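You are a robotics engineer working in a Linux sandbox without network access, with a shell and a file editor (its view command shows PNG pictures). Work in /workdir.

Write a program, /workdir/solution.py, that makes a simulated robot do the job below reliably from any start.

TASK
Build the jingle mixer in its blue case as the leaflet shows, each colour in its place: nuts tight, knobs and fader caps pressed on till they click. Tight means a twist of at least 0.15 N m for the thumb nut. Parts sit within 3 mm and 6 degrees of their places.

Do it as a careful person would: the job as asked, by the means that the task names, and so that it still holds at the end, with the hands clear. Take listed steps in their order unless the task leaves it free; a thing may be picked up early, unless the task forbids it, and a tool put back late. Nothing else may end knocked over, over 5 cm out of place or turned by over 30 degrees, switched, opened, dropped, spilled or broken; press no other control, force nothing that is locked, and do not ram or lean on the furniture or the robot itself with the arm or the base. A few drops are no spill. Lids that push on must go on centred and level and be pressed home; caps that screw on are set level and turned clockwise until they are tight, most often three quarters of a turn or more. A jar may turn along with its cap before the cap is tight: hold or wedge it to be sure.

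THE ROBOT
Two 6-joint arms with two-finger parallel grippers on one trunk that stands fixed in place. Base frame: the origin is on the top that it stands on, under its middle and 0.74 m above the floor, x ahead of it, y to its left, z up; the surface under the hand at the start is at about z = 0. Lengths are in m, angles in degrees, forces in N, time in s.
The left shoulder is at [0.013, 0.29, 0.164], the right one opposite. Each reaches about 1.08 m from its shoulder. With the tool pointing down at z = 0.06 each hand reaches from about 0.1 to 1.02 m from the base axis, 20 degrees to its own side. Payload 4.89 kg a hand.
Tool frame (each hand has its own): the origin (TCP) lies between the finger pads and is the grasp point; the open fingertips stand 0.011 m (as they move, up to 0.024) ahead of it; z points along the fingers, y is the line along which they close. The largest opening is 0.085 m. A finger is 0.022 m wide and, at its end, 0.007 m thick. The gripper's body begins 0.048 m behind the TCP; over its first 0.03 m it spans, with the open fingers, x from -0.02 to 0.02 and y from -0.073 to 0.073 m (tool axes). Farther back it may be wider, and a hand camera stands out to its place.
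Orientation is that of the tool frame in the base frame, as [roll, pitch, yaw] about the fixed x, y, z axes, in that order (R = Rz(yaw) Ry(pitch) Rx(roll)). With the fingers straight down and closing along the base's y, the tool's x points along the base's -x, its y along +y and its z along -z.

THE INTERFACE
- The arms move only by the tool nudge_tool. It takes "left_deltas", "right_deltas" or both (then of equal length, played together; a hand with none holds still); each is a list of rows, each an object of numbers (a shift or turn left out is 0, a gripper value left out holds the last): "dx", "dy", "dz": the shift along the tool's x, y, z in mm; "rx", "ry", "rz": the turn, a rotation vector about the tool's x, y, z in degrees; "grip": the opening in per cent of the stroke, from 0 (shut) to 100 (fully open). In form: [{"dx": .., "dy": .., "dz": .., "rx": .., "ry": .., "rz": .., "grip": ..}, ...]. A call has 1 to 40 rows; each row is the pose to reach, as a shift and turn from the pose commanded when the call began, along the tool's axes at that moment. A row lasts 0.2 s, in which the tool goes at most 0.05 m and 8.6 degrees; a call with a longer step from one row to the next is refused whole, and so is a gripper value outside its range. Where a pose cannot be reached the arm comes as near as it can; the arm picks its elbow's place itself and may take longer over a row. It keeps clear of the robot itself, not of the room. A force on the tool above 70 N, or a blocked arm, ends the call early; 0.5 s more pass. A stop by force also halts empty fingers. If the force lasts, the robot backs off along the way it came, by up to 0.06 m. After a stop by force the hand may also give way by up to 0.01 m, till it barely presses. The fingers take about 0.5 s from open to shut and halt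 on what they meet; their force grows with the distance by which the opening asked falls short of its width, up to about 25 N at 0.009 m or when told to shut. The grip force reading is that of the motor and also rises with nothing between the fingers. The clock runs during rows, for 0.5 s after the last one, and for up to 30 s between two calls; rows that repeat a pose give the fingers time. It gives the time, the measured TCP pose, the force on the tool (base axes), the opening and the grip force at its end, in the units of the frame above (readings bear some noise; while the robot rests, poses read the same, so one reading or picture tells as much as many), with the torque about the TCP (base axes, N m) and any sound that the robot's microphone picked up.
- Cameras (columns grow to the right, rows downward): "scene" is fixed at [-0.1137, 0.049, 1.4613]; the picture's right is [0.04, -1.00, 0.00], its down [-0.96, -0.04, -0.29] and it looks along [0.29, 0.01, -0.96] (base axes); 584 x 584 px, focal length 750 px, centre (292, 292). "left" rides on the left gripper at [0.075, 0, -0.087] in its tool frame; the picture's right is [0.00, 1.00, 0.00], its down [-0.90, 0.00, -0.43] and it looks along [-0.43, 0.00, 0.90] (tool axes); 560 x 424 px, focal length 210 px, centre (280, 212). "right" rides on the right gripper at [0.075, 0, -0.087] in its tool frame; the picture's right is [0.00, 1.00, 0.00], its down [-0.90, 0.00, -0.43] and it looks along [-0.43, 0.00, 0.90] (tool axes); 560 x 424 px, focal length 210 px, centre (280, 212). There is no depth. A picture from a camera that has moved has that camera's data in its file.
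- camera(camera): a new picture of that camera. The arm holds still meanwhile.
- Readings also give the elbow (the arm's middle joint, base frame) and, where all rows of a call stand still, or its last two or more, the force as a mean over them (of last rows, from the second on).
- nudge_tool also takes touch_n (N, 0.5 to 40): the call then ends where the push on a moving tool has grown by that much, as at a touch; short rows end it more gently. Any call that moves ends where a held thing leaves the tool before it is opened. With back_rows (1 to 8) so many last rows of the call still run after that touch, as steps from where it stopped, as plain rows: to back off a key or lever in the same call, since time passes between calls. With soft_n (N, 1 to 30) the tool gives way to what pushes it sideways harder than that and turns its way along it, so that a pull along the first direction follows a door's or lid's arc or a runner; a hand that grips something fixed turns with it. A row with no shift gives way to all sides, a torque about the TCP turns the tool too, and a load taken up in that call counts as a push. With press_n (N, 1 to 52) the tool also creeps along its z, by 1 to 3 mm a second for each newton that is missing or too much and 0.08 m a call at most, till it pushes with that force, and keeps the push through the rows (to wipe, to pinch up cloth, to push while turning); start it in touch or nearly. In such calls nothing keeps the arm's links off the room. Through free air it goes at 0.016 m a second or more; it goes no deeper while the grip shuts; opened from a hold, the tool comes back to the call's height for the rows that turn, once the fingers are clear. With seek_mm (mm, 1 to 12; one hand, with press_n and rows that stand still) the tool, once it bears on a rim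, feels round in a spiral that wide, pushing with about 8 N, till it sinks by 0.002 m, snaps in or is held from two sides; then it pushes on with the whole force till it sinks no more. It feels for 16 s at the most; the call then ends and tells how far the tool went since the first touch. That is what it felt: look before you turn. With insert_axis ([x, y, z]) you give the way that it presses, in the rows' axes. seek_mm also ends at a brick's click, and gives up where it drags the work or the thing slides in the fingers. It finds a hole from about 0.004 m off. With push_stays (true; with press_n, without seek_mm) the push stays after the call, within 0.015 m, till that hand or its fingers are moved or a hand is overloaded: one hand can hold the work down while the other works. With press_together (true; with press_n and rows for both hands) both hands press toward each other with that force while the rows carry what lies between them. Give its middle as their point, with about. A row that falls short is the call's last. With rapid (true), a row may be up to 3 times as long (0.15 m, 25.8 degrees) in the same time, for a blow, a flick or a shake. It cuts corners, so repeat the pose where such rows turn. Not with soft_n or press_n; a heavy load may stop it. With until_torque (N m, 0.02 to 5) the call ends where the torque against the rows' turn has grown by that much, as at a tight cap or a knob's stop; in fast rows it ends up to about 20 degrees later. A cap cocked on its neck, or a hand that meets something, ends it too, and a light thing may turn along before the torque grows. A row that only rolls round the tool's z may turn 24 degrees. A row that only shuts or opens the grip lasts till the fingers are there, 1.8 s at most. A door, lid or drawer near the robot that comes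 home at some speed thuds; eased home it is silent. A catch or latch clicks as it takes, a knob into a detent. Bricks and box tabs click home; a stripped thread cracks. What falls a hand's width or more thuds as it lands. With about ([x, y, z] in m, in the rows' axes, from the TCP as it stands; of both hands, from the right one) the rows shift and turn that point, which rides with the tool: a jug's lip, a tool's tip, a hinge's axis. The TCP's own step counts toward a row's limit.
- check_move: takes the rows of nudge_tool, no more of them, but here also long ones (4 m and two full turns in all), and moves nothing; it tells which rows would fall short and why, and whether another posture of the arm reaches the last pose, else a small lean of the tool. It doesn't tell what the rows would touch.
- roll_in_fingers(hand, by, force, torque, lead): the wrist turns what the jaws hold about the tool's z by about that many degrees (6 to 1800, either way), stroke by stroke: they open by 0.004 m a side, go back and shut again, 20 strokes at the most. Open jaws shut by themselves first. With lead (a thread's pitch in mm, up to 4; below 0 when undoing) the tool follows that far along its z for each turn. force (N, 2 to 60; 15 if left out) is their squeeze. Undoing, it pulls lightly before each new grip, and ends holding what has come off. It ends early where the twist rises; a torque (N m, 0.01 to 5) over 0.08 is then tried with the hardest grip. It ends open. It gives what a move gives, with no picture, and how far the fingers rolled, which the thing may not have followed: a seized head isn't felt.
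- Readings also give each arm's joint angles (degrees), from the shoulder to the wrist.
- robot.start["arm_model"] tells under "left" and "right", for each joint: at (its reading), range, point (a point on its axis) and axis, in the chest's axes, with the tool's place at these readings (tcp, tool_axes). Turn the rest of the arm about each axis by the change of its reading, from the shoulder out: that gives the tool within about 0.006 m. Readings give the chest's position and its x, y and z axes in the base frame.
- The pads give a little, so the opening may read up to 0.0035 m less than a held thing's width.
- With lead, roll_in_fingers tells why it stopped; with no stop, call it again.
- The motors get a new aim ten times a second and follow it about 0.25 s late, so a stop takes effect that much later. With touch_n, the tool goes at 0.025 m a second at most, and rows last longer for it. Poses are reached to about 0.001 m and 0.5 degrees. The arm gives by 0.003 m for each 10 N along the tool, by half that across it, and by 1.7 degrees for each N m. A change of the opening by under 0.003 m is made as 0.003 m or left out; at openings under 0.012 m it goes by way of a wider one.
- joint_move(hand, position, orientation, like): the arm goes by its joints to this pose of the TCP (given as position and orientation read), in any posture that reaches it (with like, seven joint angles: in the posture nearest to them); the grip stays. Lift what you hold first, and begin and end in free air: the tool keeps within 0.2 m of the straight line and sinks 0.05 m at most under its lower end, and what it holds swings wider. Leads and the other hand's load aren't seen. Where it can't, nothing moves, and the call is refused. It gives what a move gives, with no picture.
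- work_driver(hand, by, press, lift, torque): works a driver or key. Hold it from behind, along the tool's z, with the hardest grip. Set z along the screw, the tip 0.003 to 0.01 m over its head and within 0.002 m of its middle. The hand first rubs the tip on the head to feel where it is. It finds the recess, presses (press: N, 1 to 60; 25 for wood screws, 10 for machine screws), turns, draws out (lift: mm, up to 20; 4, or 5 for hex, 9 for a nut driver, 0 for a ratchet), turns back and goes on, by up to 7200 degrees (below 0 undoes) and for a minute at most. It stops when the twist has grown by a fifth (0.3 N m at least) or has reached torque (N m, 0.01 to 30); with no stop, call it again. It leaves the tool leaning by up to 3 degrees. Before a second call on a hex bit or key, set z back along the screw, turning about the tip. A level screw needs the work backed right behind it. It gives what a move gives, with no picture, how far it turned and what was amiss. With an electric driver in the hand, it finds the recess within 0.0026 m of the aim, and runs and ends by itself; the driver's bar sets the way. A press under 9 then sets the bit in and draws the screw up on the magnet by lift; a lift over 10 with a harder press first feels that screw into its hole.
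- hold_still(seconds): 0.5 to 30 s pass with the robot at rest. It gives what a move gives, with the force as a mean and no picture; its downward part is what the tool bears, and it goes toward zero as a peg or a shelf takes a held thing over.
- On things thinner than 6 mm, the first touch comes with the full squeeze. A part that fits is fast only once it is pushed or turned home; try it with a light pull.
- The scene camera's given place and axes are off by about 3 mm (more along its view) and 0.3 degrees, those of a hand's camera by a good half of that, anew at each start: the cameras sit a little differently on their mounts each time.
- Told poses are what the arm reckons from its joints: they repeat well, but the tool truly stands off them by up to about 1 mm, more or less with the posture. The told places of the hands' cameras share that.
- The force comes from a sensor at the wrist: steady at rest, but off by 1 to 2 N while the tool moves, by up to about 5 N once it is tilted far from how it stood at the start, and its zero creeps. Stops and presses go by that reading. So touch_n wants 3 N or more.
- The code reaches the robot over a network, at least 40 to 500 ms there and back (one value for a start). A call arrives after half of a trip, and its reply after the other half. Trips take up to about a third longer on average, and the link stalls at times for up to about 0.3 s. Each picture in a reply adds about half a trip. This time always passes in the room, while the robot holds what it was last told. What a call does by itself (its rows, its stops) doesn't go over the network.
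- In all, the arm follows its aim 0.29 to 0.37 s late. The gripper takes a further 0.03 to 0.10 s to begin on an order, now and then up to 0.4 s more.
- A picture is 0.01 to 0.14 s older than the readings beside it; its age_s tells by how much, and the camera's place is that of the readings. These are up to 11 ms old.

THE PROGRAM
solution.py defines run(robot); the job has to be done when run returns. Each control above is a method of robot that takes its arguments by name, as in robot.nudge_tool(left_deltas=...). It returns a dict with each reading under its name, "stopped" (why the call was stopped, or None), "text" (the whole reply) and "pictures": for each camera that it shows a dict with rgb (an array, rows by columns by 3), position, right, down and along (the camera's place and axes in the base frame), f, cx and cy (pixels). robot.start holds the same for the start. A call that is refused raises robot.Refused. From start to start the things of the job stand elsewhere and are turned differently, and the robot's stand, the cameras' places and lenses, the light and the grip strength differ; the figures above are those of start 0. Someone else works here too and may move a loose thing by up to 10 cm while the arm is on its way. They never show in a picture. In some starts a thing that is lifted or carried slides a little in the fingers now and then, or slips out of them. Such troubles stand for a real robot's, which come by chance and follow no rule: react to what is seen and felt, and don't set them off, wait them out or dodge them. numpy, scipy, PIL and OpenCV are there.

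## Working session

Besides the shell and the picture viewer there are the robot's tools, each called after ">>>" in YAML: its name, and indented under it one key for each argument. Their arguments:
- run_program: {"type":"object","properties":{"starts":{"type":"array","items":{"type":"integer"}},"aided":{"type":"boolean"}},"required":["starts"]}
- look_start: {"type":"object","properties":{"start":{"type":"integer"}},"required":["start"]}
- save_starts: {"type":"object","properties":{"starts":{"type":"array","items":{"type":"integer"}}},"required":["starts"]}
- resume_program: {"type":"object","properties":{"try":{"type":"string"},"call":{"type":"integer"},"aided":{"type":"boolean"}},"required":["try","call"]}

Start 0 reads:
t: 0.0
left_position: [0.5517, 0.1003, 0.2584]
left_orientation: [-180.0, 0.0, -179.9]
left_force: [0.0, 0.0, 0.0]
left_wrist_torque: [0.0, 0.0, 0.0]
left_gripper_width: 0.0853
left_finger_force: 0.0
left_joint angles: [19.8, 11.8, 0.0, 89.9, 101.7, 90.0, 19.9]
left_elbow: [0.1389, 0.384, 0.58]
right_position: [0.5938, -0.334, 0.3006]
right_orientation: [-180.0, 0.0, -180.0]
right_force: [0.0, 0.0, 0.0]
right_wrist_torque: [0.0, 0.0, 0.0]
right_gripper_width: 0.0853
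right_finger_force: 0.1
right_joint angles: [-5.2, 4.6, 0.0, 92.0, 96.6, 90.0, -5.2]
right_elbow: [0.0949, -0.416, 0.5877]
chest position: [-0.0001, -0.0002, 0.1641]
chest axes: [[1.0, 0.0004, 0.0], [-0.0004, 1.0, 0.0], [0.0, 0.0, 1.0]]
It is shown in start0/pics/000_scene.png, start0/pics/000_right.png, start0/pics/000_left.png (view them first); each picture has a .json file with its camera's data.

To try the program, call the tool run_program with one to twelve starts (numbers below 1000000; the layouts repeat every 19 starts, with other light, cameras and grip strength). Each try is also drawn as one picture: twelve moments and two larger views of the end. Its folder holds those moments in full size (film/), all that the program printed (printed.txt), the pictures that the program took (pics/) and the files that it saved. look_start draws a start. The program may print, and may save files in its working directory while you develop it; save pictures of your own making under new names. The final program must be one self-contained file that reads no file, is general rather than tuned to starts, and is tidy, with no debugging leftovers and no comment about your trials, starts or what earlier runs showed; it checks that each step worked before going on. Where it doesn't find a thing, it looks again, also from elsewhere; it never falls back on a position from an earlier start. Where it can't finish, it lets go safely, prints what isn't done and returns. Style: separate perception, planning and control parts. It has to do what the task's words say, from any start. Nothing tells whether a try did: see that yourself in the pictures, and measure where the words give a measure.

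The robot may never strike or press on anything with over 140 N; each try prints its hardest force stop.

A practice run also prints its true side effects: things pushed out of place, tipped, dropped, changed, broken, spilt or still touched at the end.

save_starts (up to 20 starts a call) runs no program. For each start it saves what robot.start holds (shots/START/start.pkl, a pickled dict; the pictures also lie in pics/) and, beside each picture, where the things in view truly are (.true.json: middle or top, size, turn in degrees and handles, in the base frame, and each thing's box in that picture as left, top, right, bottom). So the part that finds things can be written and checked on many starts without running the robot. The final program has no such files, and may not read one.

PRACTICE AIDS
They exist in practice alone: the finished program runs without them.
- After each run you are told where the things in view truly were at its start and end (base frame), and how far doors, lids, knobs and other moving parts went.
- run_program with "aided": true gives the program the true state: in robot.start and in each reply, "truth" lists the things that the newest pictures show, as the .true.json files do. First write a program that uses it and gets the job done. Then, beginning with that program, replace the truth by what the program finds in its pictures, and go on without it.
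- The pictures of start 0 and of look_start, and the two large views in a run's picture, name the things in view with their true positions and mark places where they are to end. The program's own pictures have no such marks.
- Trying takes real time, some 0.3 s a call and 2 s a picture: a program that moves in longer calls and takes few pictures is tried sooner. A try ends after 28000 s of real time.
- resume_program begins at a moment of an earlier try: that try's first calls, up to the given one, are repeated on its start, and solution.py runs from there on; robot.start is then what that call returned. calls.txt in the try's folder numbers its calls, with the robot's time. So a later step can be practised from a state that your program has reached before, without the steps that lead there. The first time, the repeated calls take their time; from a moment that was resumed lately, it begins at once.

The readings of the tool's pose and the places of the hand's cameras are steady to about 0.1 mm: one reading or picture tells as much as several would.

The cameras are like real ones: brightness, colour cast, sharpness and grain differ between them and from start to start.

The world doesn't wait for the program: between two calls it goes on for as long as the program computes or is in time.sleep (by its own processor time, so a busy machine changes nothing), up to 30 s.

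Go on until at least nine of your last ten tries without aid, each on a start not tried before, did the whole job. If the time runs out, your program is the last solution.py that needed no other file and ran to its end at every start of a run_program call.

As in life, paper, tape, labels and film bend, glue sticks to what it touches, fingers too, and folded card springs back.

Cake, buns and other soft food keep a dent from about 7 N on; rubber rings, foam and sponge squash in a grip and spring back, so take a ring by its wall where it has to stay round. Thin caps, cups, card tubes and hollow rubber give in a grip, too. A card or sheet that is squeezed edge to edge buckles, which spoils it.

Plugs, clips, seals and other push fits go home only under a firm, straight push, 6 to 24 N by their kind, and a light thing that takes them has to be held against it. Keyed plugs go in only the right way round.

```bash
cd /workdir; ls -laR . | head -50; cat start0/pics/*.json; nproc; free -g
```

```text
.:
total 16
drwxr-xr-x  4 agent agent 4096 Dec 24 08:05 .
drwxr-xr-x 22 root  root  4096 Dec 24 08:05 ..
drwxr-xr-x  2 agent agent 4096 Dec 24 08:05 pics
drwxr-xr-x  3 agent agent 4096 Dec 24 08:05 start0

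./pics:
total 8
drwxr-xr-x 2 agent agent 4096 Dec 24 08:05 .
drwxr-xr-x 4 agent agent 4096 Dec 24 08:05 ..

./start0:
total 12
drwxr-xr-x 3 agent agent 4096 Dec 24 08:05 .
drwxr-xr-x 4 agent agent 4096 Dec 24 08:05 ..
drwxr-xr-x 2 agent agent 4096 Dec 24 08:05 pics

./start0/pics:
total 1128
drwxr-xr-x 2 agent agent   4096 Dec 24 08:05 .
drwxr-xr-x 3 agent agent   4096 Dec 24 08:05 ..
-rw-r--r-- 1 agent agent    192 Jan  1  1970 000_left.json
-rw-r--r-- 1 agent agent 332957 Jan  1  1970 000_left.png
-rw-r--r-- 1 agent agent    196 Jan  1  1970 000_right.json
-rw-r--r-- 1 agent agent 300710 Jan  1  1970 000_right.png
-rw-r--r-- 1 agent agent    198 Jan  1  1970 000_scene.json
-rw-r--r-- 1 agent agent 494619 Jan  1  1970 000_scene.png
{"position": [0.4761, 0.0999, 0.3455], "right": [-0.0002, 1.0, 0.0011], "down": [0.9028, -0.0003, 0.43], "along": [0.43, 0.0011, -0.9028], "f": 209.8, "cx": 280.0, "cy": 212.0, "age_s": 0.033}{"position": [0.5188, -0.3346, 0.3871], "right": [0.0005, 1.0, 0.0011], "down": [0.9025, -0.0009, 0.4307], "along": [0.4307, 0.0008, -0.9025], "f": 209.8, "cx": 280.0, "cy": 212.0, "age_s": 0.022}{"position": [-0.1137, 0.049, 1.4613], "right": [0.0369, -0.9993, 0.0], "down": [-0.9566, -0.0354, -0.2893], "along": [0.2891, 0.0107, -0.9572], "f": 749.5, "cx": 292.0, "cy": 292.0, "age_s": 0.039}2
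               total        used        free      shared  buff/cache   available
Mem:               3           0           3           0           0           3
Swap:              0           0           0
```

View /workdir/start0/pics/000_scene.png

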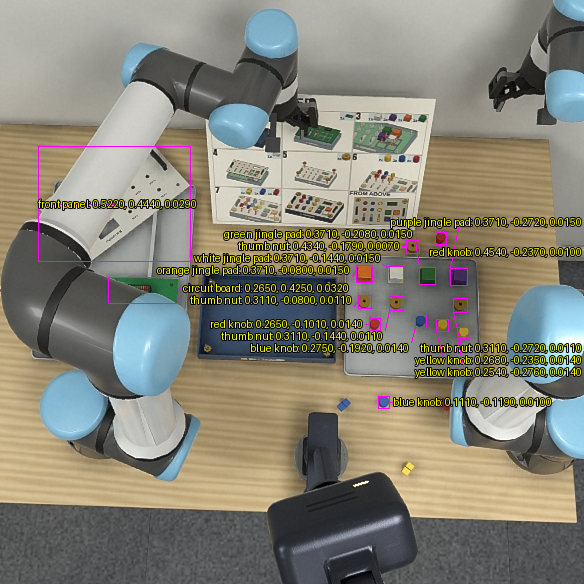

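View /workdir/start0/pics/000_right.png

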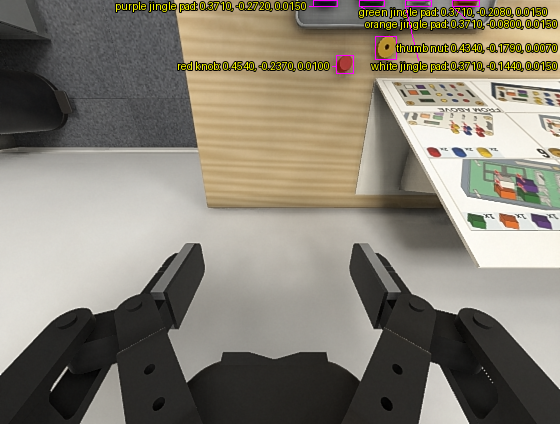

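View /workdir/start0/pics/000_left.png

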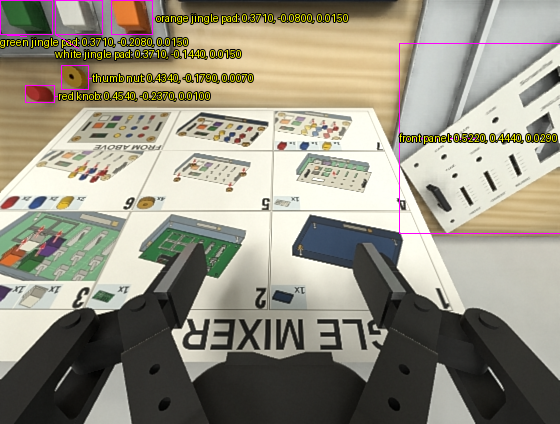

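>>> save_starts:
  starts: [0,1,2,3,4,5,6,7,8,9,10,11,12,13,14,15,16,17,18,19]

```text
shots/0: start.pkl, pics/000_scene.true.json, pics/000_right.true.json, pics/000_left.true.json
shots/1: start.pkl, pics/000_scene.true.json, pics/000_right.true.json, pics/000_left.true.json
shots/2: start.pkl, pics/000_scene.true.json, pics/000_right.true.json, pics/000_left.true.json
shots/3: start.pkl, pics/000_scene.true.json, pics/000_right.true.json, pics/000_left.true.json
shots/4: start.pkl, pics/000_scene.true.json, pics/000_right.true.json, pics/000_left.true.json
shots/5: start.pkl, pics/000_scene.true.json, pics/000_right.true.json, pics/000_left.true.json
shots/6: start.pkl, pics/000_scene.true.json, pics/000_right.true.json, pics/000_left.true.json
shots/7: start.pkl, pics/000_scene.true.json, pics/000_right.true.json, pics/000_left.true.json
shots/8: start.pkl, pics/000_scene.true.json, pics/000_right.true.json, pics/000_left.true.json
shots/9: start.pkl, pics/000_scene.true.json, pics/000_right.true.json, pics/000_left.true.json
shots/10: start.pkl, pics/000_scene.true.json, pics/000_right.true.json, pics/000_left.true.json
shots/11: start.pkl, pics/000_scene.true.json, pics/000_right.true.json, pics/000_left.true.json
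shots/12: start.pkl, pics/000_scene.true.json, pics/000_right.true.json, pics/000_left.true.json
shots/13: start.pkl, pics/000_scene.true.json, pics/000_right.true.json, pics/000_left.true.json
shots/14: start.pkl, pics/000_scene.true.json, pics/000_right.true.json, pics/000_left.true.json
shots/15: start.pkl, pics/000_scene.true.json, pics/000_right.true.json, pics/000_left.true.json
shots/16: start.pkl, pics/000_scene.true.json, pics/000_right.true.json, pics/000_left.true.json
shots/17: start.pkl, pics/000_scene.true.json, pics/000_right.true.json, pics/000_left.true.json
shots/18: start.pkl, pics/000_scene.true.json, pics/000_right.true.json, pics/000_left.true.json
shots/19: start.pkl, pics/000_scene.true.json, pics/000_right.true.json, pics/000_left.true.json
```

>>> look_start:
  start: 1

```text
t: 0.0
left_position: [0.5367, 0.1619, 0.3387]
left_orientation: [179.9, 0.0, -179.8]
left_force: [0.0, 0.0, 0.0]
left_wrist_torque: [0.0, 0.0, 0.0]
left_gripper_width: 0.0852
left_finger_force: 0.1
left_joint angles: [14.2, 4.5, 0.0, 86.5, 91.0, 90.1, 14.4]
left_elbow: [0.0909, 0.405, 0.588]
right_position: [0.5065, -0.4105, 0.262]
right_orientation: [-179.9, 0.0, -179.9]
right_force: [0.0, 0.0, 0.0]
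right_wrist_torque: [0.0, 0.0, 0.0]
right_gripper_width: 0.0852
right_finger_force: 0.0
right_joint angles: [-16.2, -7.8, 0.0, 109.7, 101.9, 90.1, -16.3]
right_elbow: [0.0068, -0.397, 0.5849]
chest position: [0.0, 0.0, 0.1641]
chest axes: [[1.0, 0.0004, 0.0], [-0.0004, 1.0, 0.0], [0.0, 0.0, 1.0]]
pictures: runs/002_start1/pics/000_scene.png, runs/002_start1/pics/000_right.png, runs/002_start1/pics/000_left.png
```

```bash
cd /workdir; ls shots/0 shots/0/pics; python3 -c "
import json,pickle
for c in ['scene','left','right']:
    d=json.load(open(f'shots/0/pics/000_{c}.true.json'))
    print(c, type(d))
    for t in (d if isinstance(d,list) else d.items()): print(t)
s=pickle.load(open('shots/0/start.pkl','rb'))
for k,v in s.items():
    if k!='pictures': print(k,v)
print({k:{a:(b if a!='rgb' else b.shape) for a,b in v.items()} for k,v in s['pictures'].items()})
"; python3 -V; pip list 2>/dev/null
```

```text
shots/0:
pics
start.pkl

shots/0/pics:
000_left.json
000_left.png
000_left.true.json
000_right.json
000_right.png
000_right.true.json
000_scene.json
000_scene.png
000_scene.true.json
scene <class 'dict'>
('time_s', 0.0)
('things', [{'name': 'circuit board', 'centre': [0.265, 0.425, 0.032], 'size': [0.259, 0.159, 0.031], 'yaw': -90.0, 'tilt': 0, 'foot_top_z': [0.016, 0.047], 'box': [108, 277, 179, 303]}, {'name': 'front panel', 'centre': [0.522, 0.444, 0.029], 'size': [0.27, 0.17, 0.025], 'yaw': 133.0, 'tilt': 0, 'foot_top_z': [0.016, 0.041], 'box': [38, 146, 190, 261]}, {'name': 'green jingle pad', 'centre': [0.371, -0.208, 0.015], 'size': [0.032, 0.032, 0.022], 'yaw': -90.0, 'tilt': 0, 'foot_top_z': [0.004, 0.026], 'box': [419, 267, 435, 284]}, {'name': 'orange jingle pad', 'centre': [0.371, -0.08, 0.015], 'size': [0.032, 0.032, 0.022], 'yaw': -90.0, 'tilt': 0, 'foot_top_z':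 [0.004, 0.026], 'box': [356, 265, 372, 282]}, {'name': 'purple jingle pad', 'centre': [0.371, -0.272, 0.015], 'size': [0.032, 0.032, 0.022], 'yaw': -90.0, 'tilt': 0, 'foot_top_z': [0.004, 0.026], 'box': [450, 268, 467, 285]}, {'name': 'white jingle pad', 'centre': [0.371, -0.144, 0.015], 'size': [0.032, 0.032, 0.022], 'yaw': -90.0, 'tilt': 0, 'foot_top_z': [0.004, 0.026], 'box': [387, 266, 403, 283]}, {'name': 'thumb nut', 'centre': [0.311, -0.08, 0.011], 'size': [0.025, 0.025, 0.014], 'yaw': -90.0, 'tilt': 0, 'foot_top_z': [0.004, 0.018], 'box': [358, 295, 371, 308]}, {'name': 'thumb nut', 'centre': [0.311, -0.144, 0.011], 'size': [0.025, 0.025, 0.014], 'yaw': -90.0, 'tilt': 0, 'foot_top_z': [0.004, 0.018], 'box': [389, 296, 403, 310]}, {'name': 'thumb nut', 'centre': [0.434, -0.179, 0.007], 'size': [0.025, 0.025, 0.014], 'yaw': -92.0, 'tilt': 0, 'foot_top_z': [0.0, 0.014], 'box': [406, 240, 419, 253]}, {'name': 'thumb nut', 'centre': [0.311, -0.272, 0.011], 'size': [0.025, 0.025, 0.014], 'yaw': -90.0, 'tilt': 0, 'foot_top_z': [0.004, 0.018], 'box': [453, 298, 467, 312]}, {'name': 'red knob', 'centre': [0.265, -0.101, 0.014], 'size': [0.02, 0.02, 0.019], 'yaw': -126.0, 'tilt': 0, 'foot_top_z': [0.004, 0.023], 'box': [369, 318, 380, 330]}, {'name': 'red knob', 'centre': [0.454, -0.237, 0.01], 'size': [0.02, 0.02, 0.019], 'yaw': -6.0, 'tilt': 0, 'foot_top_z': [0.0, 0.019], 'box': [435, 232, 446, 244]}, {'name': 'blue knob', 'centre': [0.275, -0.192, 0.014], 'size': [0.02, 0.02, 0.019], 'yaw': 16.0, 'tilt': 0, 'foot_top_z': [0.004, 0.023], 'box': [415, 315, 426, 327]}, {'name': 'blue knob', 'centre': [0.111, -0.119, 0.01], 'size': [0.02, 0.02, 0.019], 'yaw': 52.0, 'tilt': 0, 'foot_top_z': [0.0, 0.019], 'box': [378, 396, 389, 408]}, {'name': 'yellow knob', 'centre': [0.268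, -0.235, 0.014], 'size': [0.02, 0.02, 0.019], 'yaw': -116.0, 'tilt': 0, 'foot_top_z': [0.004, 0.023], 'box': [436, 319, 448, 331]}, {'name': 'yellow knob', 'centre': [0.254, -0.276, 0.014], 'size': [0.02, 0.02, 0.019], 'yaw': -90.0, 'tilt': 0, 'foot_top_z': [0.004, 0.023], 'box': [457, 327, 469, 338]}])
left <class 'dict'>
('time_s', 0.0)
('things', [{'name': 'circuit board', 'centre': [0.265, 0.425, 0.032], 'size': [0.259, 0.159, 0.031], 'yaw': -90.0, 'tilt': 0, 'foot_top_z': [0.016, 0.047]}, {'name': 'front panel', 'centre': [0.522, 0.444, 0.029], 'size': [0.27, 0.17, 0.025], 'yaw': 133.0, 'tilt': 0, 'foot_top_z': [0.016, 0.041], 'box': [399, 43, 560, 233]}, {'name': 'green jingle pad', 'centre': [0.371, -0.208, 0.015], 'size': [0.032, 0.032, 0.022], 'yaw': -90.0, 'tilt': 0, 'foot_top_z': [0.004, 0.026], 'box': [0, 0, 52, 34]}, {'name': 'orange jingle pad', 'centre': [0.371, -0.08, 0.015], 'size': [0.032, 0.032, 0.022], 'yaw': -90.0, 'tilt': 0, 'foot_top_z': [0.004, 0.026], 'box': [111, 0, 152, 34]}, {'name': 'purple jingle pad', 'centre': [0.371, -0.272, 0.015], 'size': [0.032, 0.032, 0.022], 'yaw': -90.0, 'tilt': 0, 'foot_top_z': [0.004, 0.026]}, {'name': 'white jingle pad', 'centre': [0.371, -0.144, 0.015], 'size': [0.032, 0.032, 0.022], 'yaw': -90.0, 'tilt': 0, 'foot_top_z': [0.004, 0.026], 'box': [55, 0, 102, 34]}, {'name': 'thumb nut', 'centre': [0.311, -0.08, 0.011], 'size': [0.025, 0.025, 0.014], 'yaw': -90.0, 'tilt': 0, 'foot_top_z': [0.004, 0.018]}, {'name': 'thumb nut', 'centre': [0.311, -0.144, 0.011], 'size': [0.025, 0.025, 0.014], 'yaw': -90.0, 'tilt': 0, 'foot_top_z': [0.004, 0.018]}, {'name': 'thumb nut', 'centre': [0.434, -0.179, 0.007], 'size': [0.025, 0.025, 0.014], 'yaw': -92.0, 'tilt': 0, 'foot_top_z': [0.0, 0.014], 'box': [61, 65, 88, 89]}, {'name':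 'thumb nut', 'centre': [0.311, -0.272, 0.011], 'size': [0.025, 0.025, 0.014], 'yaw': -90.0, 'tilt': 0, 'foot_top_z': [0.004, 0.018]}, {'name': 'red knob', 'centre': [0.265, -0.101, 0.014], 'size': [0.02, 0.02, 0.019], 'yaw': -126.0, 'tilt': 0, 'foot_top_z': [0.004, 0.023]}, {'name': 'red knob', 'centre': [0.454, -0.237, 0.01], 'size': [0.02, 0.02, 0.019], 'yaw': -6.0, 'tilt': 0, 'foot_top_z': [0.0, 0.019], 'box': [25, 85, 54, 102]}, {'name': 'blue knob', 'centre': [0.275, -0.192, 0.014], 'size': [0.02, 0.02, 0.019], 'yaw': 16.0, 'tilt': 0, 'foot_top_z': [0.004, 0.023]}, {'name': 'blue knob', 'centre': [0.111, -0.119, 0.01], 'size': [0.02, 0.02, 0.019], 'yaw': 52.0, 'tilt': 0, 'foot_top_z': [0.0, 0.019]}, {'name': 'yellow knob', 'centre': [0.268, -0.235, 0.014], 'size': [0.02, 0.02, 0.019], 'yaw': -116.0, 'tilt': 0, 'foot_top_z': [0.004, 0.023]}, {'name': 'yellow knob', 'centre': [0.254, -0.276, 0.014], 'size': [0.02, 0.02, 0.019], 'yaw': -90.0, 'tilt': 0, 'foot_top_z': [0.004, 0.023]}])
right <class 'dict'>
('time_s', 0.0)
('things', [{'name': 'circuit board', 'centre': [0.265, 0.425, 0.032], 'size': [0.259, 0.159, 0.031], 'yaw': -90.0, 'tilt': 0, 'foot_top_z': [0.016, 0.047]}, {'name': 'front panel', 'centre': [0.522, 0.444, 0.029], 'size': [0.27, 0.17, 0.025], 'yaw': 133.0, 'tilt': 0, 'foot_top_z': [0.016, 0.041]}, {'name': 'green jingle pad', 'centre': [0.371, -0.208, 0.015], 'size': [0.032, 0.032, 0.022], 'yaw': -90.0, 'tilt': 0, 'foot_top_z': [0.004, 0.026], 'box': [359, 0, 384, 6]}, {'name': 'orange jingle pad', 'centre': [0.371, -0.08, 0.015], 'size': [0.032, 0.032, 0.022], 'yaw': -90.0, 'tilt': 0, 'foot_top_z': [0.004, 0.026], 'box': [452, 0, 479, 6]}, {'name': 'purple jingle pad', 'centre': [0.371, -0.272, 0.015], 'size': [0.032, 0.032, 0.022], 'yaw': -90.0, 'tilt':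 0, 'foot_top_z': [0.004, 0.026], 'box': [313, 0, 337, 6]}, {'name': 'white jingle pad', 'centre': [0.371, -0.144, 0.015], 'size': [0.032, 0.032, 0.022], 'yaw': -90.0, 'tilt': 0, 'foot_top_z': [0.004, 0.026], 'box': [405, 0, 431, 6]}, {'name': 'thumb nut', 'centre': [0.311, -0.08, 0.011], 'size': [0.025, 0.025, 0.014], 'yaw': -90.0, 'tilt': 0, 'foot_top_z': [0.004, 0.018]}, {'name': 'thumb nut', 'centre': [0.311, -0.144, 0.011], 'size': [0.025, 0.025, 0.014], 'yaw': -90.0, 'tilt': 0, 'foot_top_z': [0.004, 0.018]}, {'name': 'thumb nut', 'centre': [0.434, -0.179, 0.007], 'size': [0.025, 0.025, 0.014], 'yaw': -92.0, 'tilt': 0, 'foot_top_z': [0.0, 0.014], 'box': [375, 36, 396, 59]}, {'name': 'thumb nut', 'centre': [0.311, -0.272, 0.011], 'size': [0.025, 0.025, 0.014], 'yaw': -90.0, 'tilt': 0, 'foot_top_z': [0.004, 0.018]}, {'name': 'red knob', 'centre': [0.265, -0.101, 0.014], 'size': [0.02, 0.02, 0.019], 'yaw': -126.0, 'tilt': 0, 'foot_top_z': [0.004, 0.023]}, {'name': 'red knob', 'centre': [0.454, -0.237, 0.01], 'size': [0.02, 0.02, 0.019], 'yaw': -6.0, 'tilt': 0, 'foot_top_z': [0.0, 0.019], 'box': [336, 55, 353, 73]}, {'name': 'blue knob', 'centre': [0.275, -0.192, 0.014], 'size': [0.02, 0.02, 0.019], 'yaw': 16.0, 'tilt': 0, 'foot_top_z': [0.004, 0.023]}, {'name': 'blue knob', 'centre': [0.111, -0.119, 0.01], 'size': [0.02, 0.02, 0.019], 'yaw': 52.0, 'tilt': 0, 'foot_top_z': [0.0, 0.019]}, {'name': 'yellow knob', 'centre': [0.268, -0.235, 0.014], 'size': [0.02, 0.02, 0.019], 'yaw': -116.0, 'tilt': 0, 'foot_top_z': [0.004, 0.023]}, {'name': 'yellow knob', 'centre': [0.254, -0.276, 0.014], 'size': [0.02, 0.02, 0.019], 'yaw': -90.0, 'tilt': 0, 'foot_top_z': [0.004, 0.023]}])
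stopped None
text t: 0.0
left_position: [0.5517, 0.1003, 0.2584]
left_orientation: [-180.0, 0.0, -179.9]
left_force: [0.0, 0.0, 0.0]
left_wrist_torque: [0.0, 0.0, 0.0]
left_gripper_width: 0.0853
left_finger_force: 0.0
left_joint angles: [19.8, 11.8, 0.0, 89.9, 101.7, 90.0, 19.9]
left_elbow: [0.1389, 0.384, 0.58]
right_position: [0.5938, -0.334, 0.3006]
right_orientation: [-180.0, 0.0, -180.0]
right_force: [0.0, 0.0, 0.0]
right_wrist_torque: [0.0, 0.0, 0.0]
right_gripper_width: 0.0853
right_finger_force: 0.1
right_joint angles: [-5.2, 4.6, 0.0, 92.0, 96.6, 90.0, -5.2]
right_elbow: [0.0949, -0.416, 0.5877]
chest position: [-0.0001, -0.0002, 0.1641]
chest axes: [[1.0, 0.0004, 0.0], [-0.0004, 1.0, 0.0], [0.0, 0.0, 1.0]]
t 0.0
left_position [0.5517, 0.1003, 0.2584]
left_orientation [-180.0, 0.0, -179.9]
left_force [0.0, 0.0, 0.0]
left_wrist_torque [0.0, 0.0, 0.0]
left_gripper_width 0.0853
left_finger_force 0.0
left_joint angles [19.8, 11.8, 0.0, 89.9, 101.7, 90.0, 19.9]
left_elbow [0.1389, 0.384, 0.58]
right_position [0.5938, -0.334, 0.3006]
right_orientation [-180.0, 0.0, -180.0]
right_force [0.0, 0.0, 0.0]
right_wrist_torque [0.0, 0.0, 0.0]
right_gripper_width 0.0853
right_finger_force 0.1
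right_joint angles [-5.2, 4.6, 0.0, 92.0, 96.6, 90.0, -5.2]
right_elbow [0.0949, -0.416, 0.5877]
chest position [-0.0001, -0.0002, 0.1641]
chest axes [[1.0, 0.0004, 0.0], [-0.0004, 1.0, 0.0], [0.0, 0.0, 1.0]]
arm_model {'left': {'at': [19.83, 11.83, 0.0, 89.87, 101.69, 90.0, 19.88], 'range': [[-170.0, 170.0], [-95.0, 112.0], [0.0, 0.0], [2.0, 164.0], [-66.0, 273.0], [-170.0, 170.0], [-175.0, 175.0]], 'point': [[0.06, 0.42, 0.0], [0.0132, 0.2902, 0.0], [0.0132, 0.2902, 0.0], [0.1396, 0.3839, 0.416], [0.5007, 0.2536, 0.3365], [0.4576, 0.1342, 0.3365], [0.5516, 0.1002, 0.2365]], 'axis': [[0.0, 0.0, -1.0], [0.3392, 0.9407, 0.0], [0.0, 0.0, 0.0], [0.3392, 0.9407, 0.0], [-0.3392, -0.9407, 0.0], [0.9407, -0.3392, -0.0002], [0.0002, -0.0001, 1.0]], 'slides': [False, False, False, False, False, False, False], 'tcp': [0.5516, 0.1003, 0.0944], 'tool_axes': [[-1.0, -0.0008, 0.0002], [-0.0008, 1.0, 0.0001], [-0.0002, 0.0001, -1.0]]}, 'right': {'at': [-5.22, 4.59, 0.0, 91.99, 96.6, 90.0, -5.23], 'range': [[-170.0, 170.0], [-95.0, 112.0], [0.0, 0.0], [2.0, 164.0], [-66.0, 273.0], [-170.0, 170.0], [-175.0, 175.0]], 'point': [[0.06, -0.42, 0.0], [0.0726, -0.2826, 0.0], [0.0726, -0.2826, 0.0], [0.0945, -0.4161, 0.4237], [0.4823, -0.4515, 0.3788], [0.4939, -0.3251, 0.3788], [0.5935, -0.3342, 0.2788]], 'axis': [[0.0, 0.0, 1.0], [0.091, 0.9959, 0.0], [0.0, 0.0, 0.0], [0.091, 0.9959, 0.0], [-0.091, -0.9959, 0.0], [-0.9959, 0.091, -0.0004], [0.0004, -0.0001, -1.0]], 'slides': [False, False, False, False, False, False, False], 'tcp': [0.5935, -0.3342, 0.1368], 'tool_axes': [[-1.0, -0.0002, -0.0004], [-0.0002, 1.0, -0.0001], [0.0004, -0.0001, -1.0]]}}
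{'scene': {'position': array([-0.1137,  0.049 ,  1.4613]), 'right': array([ 0.0369, -0.9993,  0.    ]), 'down': array([-0.9566, -0.0354, -0.2893]), 'along': array([ 0.2891,  0.0107, -0.9572]), 'f': 749.5, 'cx': 292.0, 'cy': 292.0, 'age_s': 0.039, 'rgb': (584, 584, 3)}, 'right': {'position': array([ 0.5188, -0.3346,  0.3871]), 'right': array([5.0e-04, 1.0e+00, 1.1e-03]), 'down': array([ 9.025e-01, -9.000e-04,  4.307e-01]), 'along': array([ 4.307e-01,  8.000e-04, -9.025e-01]), 'f': 209.8, 'cx': 280.0, 'cy': 212.0, 'age_s': 0.022, 'rgb': (424, 560, 3)}, 'left': {'position': array([0.4761, 0.0999, 0.3455]), 'right': array([-2.0e-04,  1.0e+00,  1.1e-03]), 'down': array([ 9.028e-01, -3.000e-04,  4.300e-01]), 'along': array([ 0.43  ,  0.0011, -0.9028]), 'f': 209.8, 'cx': 280.0, 'cy': 212.0, 'age_s': 0.033, 'rgb': (424, 560, 3)}}
Python 3.13.15
```

View /workdir/runs/002_start1/pics/000_scene.png

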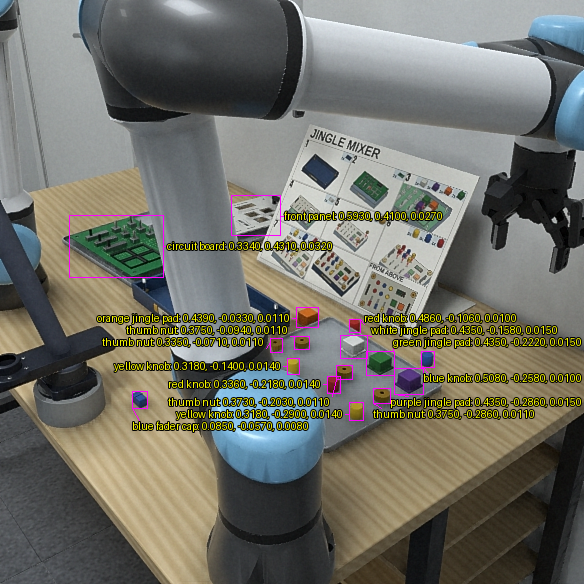

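```bash
cd /workdir; mkdir -p tmp; cat > tmp/mont.py <<'E'
import pickle,numpy as np,cv2
for g in range(4):
  ims=[]
  for s in range(g*6,min(20,g*6+6)):
    d=pickle.load(open(f'shots/{s}/start.pkl','rb'))
    p=d['pictures']['scene']
    im=cv2.resize(p['rgb'][...,::-1],(584,584)).copy()
    cv2.putText(im,str(s),(10,30),0,1,(0,0,255),2)
    ims.append(im)
    print(s,p['rgb'].shape,p['position'],p['along'],p['f'],d['pictures']['left']['f'],d['pictures']['right']['f'],d['pictures']['left']['rgb'].shape,d['left_position'],d['right_position'],d['chest position'],d['arm_model']['left']['point'][0],d['arm_model']['right']['point'][0])
  while len(ims)<6: ims.append(np.zeros_like(ims[0]))
  cv2.imwrite(f'tmp/m{g}.png',np.vstack([np.hstack(ims[:3]),np.hstack(ims[3:])]))
E
python3 tmp/mont.py; python3 -c "
import numpy,scipy,cv2,PIL;print(numpy.__version__,scipy.__version__,cv2.__version__,PIL.__version__)"; python3 -c "import torch" ; python3 -c "import matplotlib"; which gcc g++
```

```text
0 (584, 584, 3) [-0.1137  0.049   1.4613] [ 0.2891  0.0107 -0.9572] 749.5 209.8 209.8 (424, 560, 3) [0.5517, 0.1003, 0.2584] [0.5938, -0.334, 0.3006] [-0.0001, -0.0002, 0.1641] [0.06, 0.42, 0.0] [0.06, -0.42, 0.0]
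1 (584, 584, 3) [-0.3096 -0.9193  0.7021] [ 0.5502  0.6822 -0.4815] 744.3 209.8 209.8 (424, 560, 3) [0.5367, 0.1619, 0.3387] [0.5065, -0.4105, 0.262] [0.0, 0.0, 0.1641] [0.06, 0.42, 0.0] [0.06, -0.42, 0.0]
2 (584, 584, 3) [-0.1285 -0.0252  1.4204] [ 0.3289  0.0601 -0.9425] 789.4 209.8 209.8 (424, 560, 3) [0.541, 0.1493, 0.3465] [0.5326, -0.2683, 0.3235] [0.0, -0.0002, 0.1642] [0.06, 0.42, 0.0] [0.06, -0.42, 0.0]
3 (584, 584, 3) [-0.3306 -0.9792  1.3524] [ 0.3968  0.5733 -0.7169] 802.3 209.8 209.8 (424, 560, 3) [0.4747, 0.0189, 0.2956] [0.4727, -0.3947, 0.3455] [-0.0001, 0.0002, 0.1641] [0.06, 0.42, 0.0] [0.06, -0.42, 0.0]
4 (584, 584, 3) [-0.0555  0.069   1.1628] [ 0.3602 -0.0737 -0.93  ] 599.2 209.8 209.8 (424, 560, 3) [0.5599, 0.0365, 0.273] [0.5987, -0.4748, 0.346] [-0.0001, 0.0, 0.164] [0.06, 0.42, 0.0] [0.06, -0.42, 0.0]
5 (584, 584, 3) [-0.0406  0.8403  0.7951] [ 0.2798 -0.6288 -0.7255] 708.5 209.8 209.8 (424, 560, 3) [0.5585, 0.0528, 0.2604] [0.5993, -0.4174, 0.3195] [0.0001, 0.0001, 0.1641] [0.06, 0.42, 0.0] [0.06, -0.42, 0.0]
6 (584, 584, 3) [-0.164   0.2923  1.3797] [ 0.3292 -0.1453 -0.933 ] 790.1 209.8 209.8 (424, 560, 3) [0.4741, -0.0089, 0.2965] [0.5134, -0.2822, 0.272] [0.0, -0.0001, 0.1641] [0.06, 0.42, 0.0] [0.06, -0.42, 0.0]
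7 (584, 584, 3) [-0.0935  0.1185  1.1886] [ 0.3521 -0.0539 -0.9344] 504.5 209.8 209.8 (424, 560, 3) [0.4739, 0.0246, 0.2552] [0.5704, -0.4913, 0.3131] [0.0, -0.0001, 0.164] [0.06, 0.42, 0.0] [0.06, -0.42, 0.0]
8 (584, 584, 3) [ 0.0037 -0.7283  0.6634] [ 0.5026  0.5965 -0.6258] 737.1 209.8 209.8 (424, 560, 3) [0.5512, 0.1043, 0.2484] [0.5351, -0.4293, 0.2854] [-0.0001, -0.0001, 0.1639] [0.06, 0.42, 0.0] [0.06, -0.42, 0.0]
9 (584, 584, 3) [ 0.0179 -0.7722  0.5461] [ 0.3728  0.7846 -0.4954] 578.7 209.8 209.8 (424, 560, 3) [0.3875, -0.0277, 0.338] [0.4307, -0.4368, 0.2447] [0.0, -0.0001, 0.164] [0.06, 0.42, 0.0] [0.06, -0.42, 0.0]
10 (584, 584, 3) [-0.0361 -0.1657  1.0932] [ 0.3288  0.1919 -0.9247] 617.6 209.8 209.8 (424, 560, 3) [0.4747, 0.0117, 0.296] [0.4428, -0.4289, 0.3027] [0.0, -0.0001, 0.1641] [0.06, 0.42, 0.0] [0.06, -0.42, 0.0]
11 (584, 584, 3) [0.0093 0.1088 1.1031] [ 0.3823 -0.1115 -0.9173] 634.5 209.8 209.8 (424, 560, 3) [0.5477, 0.122, 0.2584] [0.6154, -0.4494, 0.2962] [0.0, -0.0001, 0.1641] [0.06, 0.42, 0.0] [0.06, -0.42, 0.0]
12 (584, 584, 3) [-0.0081 -0.4605  0.9242] [ 0.2661  0.4817 -0.835 ] 615.0 209.8 209.8 (424, 560, 3) [0.6375, 0.0197, 0.2456] [0.4213, -0.4369, 0.2485] [-0.0003, 0.0001, 0.164] [0.06, 0.42, 0.0] [0.06, -0.42, 0.0]
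13 (584, 584, 3) [0.0071 0.2439 1.0891] [ 0.3728 -0.2765 -0.8857] 683.9 209.8 209.8 (424, 560, 3) [0.5805, 0.162, 0.3] [0.4826, -0.4028, 0.3338] [-0.0, -0.0, 0.164] [0.06, 0.42, 0.0] [0.06, -0.42, 0.0]
14 (584, 584, 3) [0.0084 0.0935 1.0587] [ 0.3263 -0.2116 -0.9213] 617.9 209.8 209.8 (424, 560, 3) [0.471, -0.0527, 0.2452] [0.4181, -0.4418, 0.3383] [-0.0001, 0.0001, 0.164] [0.06, 0.42, 0.0] [0.06, -0.42, 0.0]
15 (584, 584, 3) [-0.1201  0.8545  0.7187] [ 0.3717 -0.6461 -0.6666] 603.7 209.8 209.8 (424, 560, 3) [0.4751, 0.0238, 0.2901] [0.5429, -0.5468, 0.3089] [0.0, -0.0, 0.1641] [0.06, 0.42, 0.0] [0.06, -0.42, 0.0]
16 (584, 584, 3) [-0.0525  0.8796  0.4923] [ 0.3694 -0.8207 -0.4359] 619.6 209.8 209.8 (424, 560, 3) [0.6043, -0.0045, 0.2786] [0.4955, -0.5439, 0.3253] [0.0001, -0.0, 0.1638] [0.06, 0.42, 0.0] [0.06, -0.42, 0.0]
17 (584, 584, 3) [ 0.0851 -0.848   0.5309] [ 0.3874  0.7946 -0.4675] 690.7 209.8 209.8 (424, 560, 3) [0.5595, 0.0314, 0.3159] [0.4741, -0.4812, 0.2784] [0.0002, -0.0001, 0.164] [0.06, 0.42, 0.0] [0.06, -0.42, 0.0]
18 (584, 584, 3) [-0.2609 -1.0675  1.3258] [ 0.3652  0.6062 -0.7065] 802.3 209.8 209.8 (424, 560, 3) [0.5608, -0.0193, 0.3096] [0.4679, -0.4195, 0.3338] [0.0002, 0.0, 0.164] [0.06, 0.42, 0.0] [0.06, -0.42, 0.0]
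19 (584, 584, 3) [-0.3053 -1.5529  0.7588] [ 0.4076  0.8419 -0.3537] 802.3 209.8 209.8 (424, 560, 3) [0.6426, 0.1676, 0.2687] [0.636, -0.4622, 0.3189] [-0.0001, -0.0001, 0.1637] [0.06, 0.42, 0.0] [0.06, -0.42, 0.0]
2.3.5 1.16.1 4.12.0 12.3.0Traceback (most recent call last):
  File "<string>", line 1, in <module>
    import torch
ModuleNotFoundError: No module named 'torch'
Traceback (most recent call last):
  File "<string>", line 1, in <module>
    import matplotlib
ModuleNotFoundError: No module named 'matplotlib'
which: no gcc in (/usr/local/sbin:/usr/local/bin:/usr/sbin:/usr/bin:/sbin:/bin)
which: no g++ in (/usr/local/sbin:/usr/local/bin:/usr/sbin:/usr/bin:/sbin:/bin)
```

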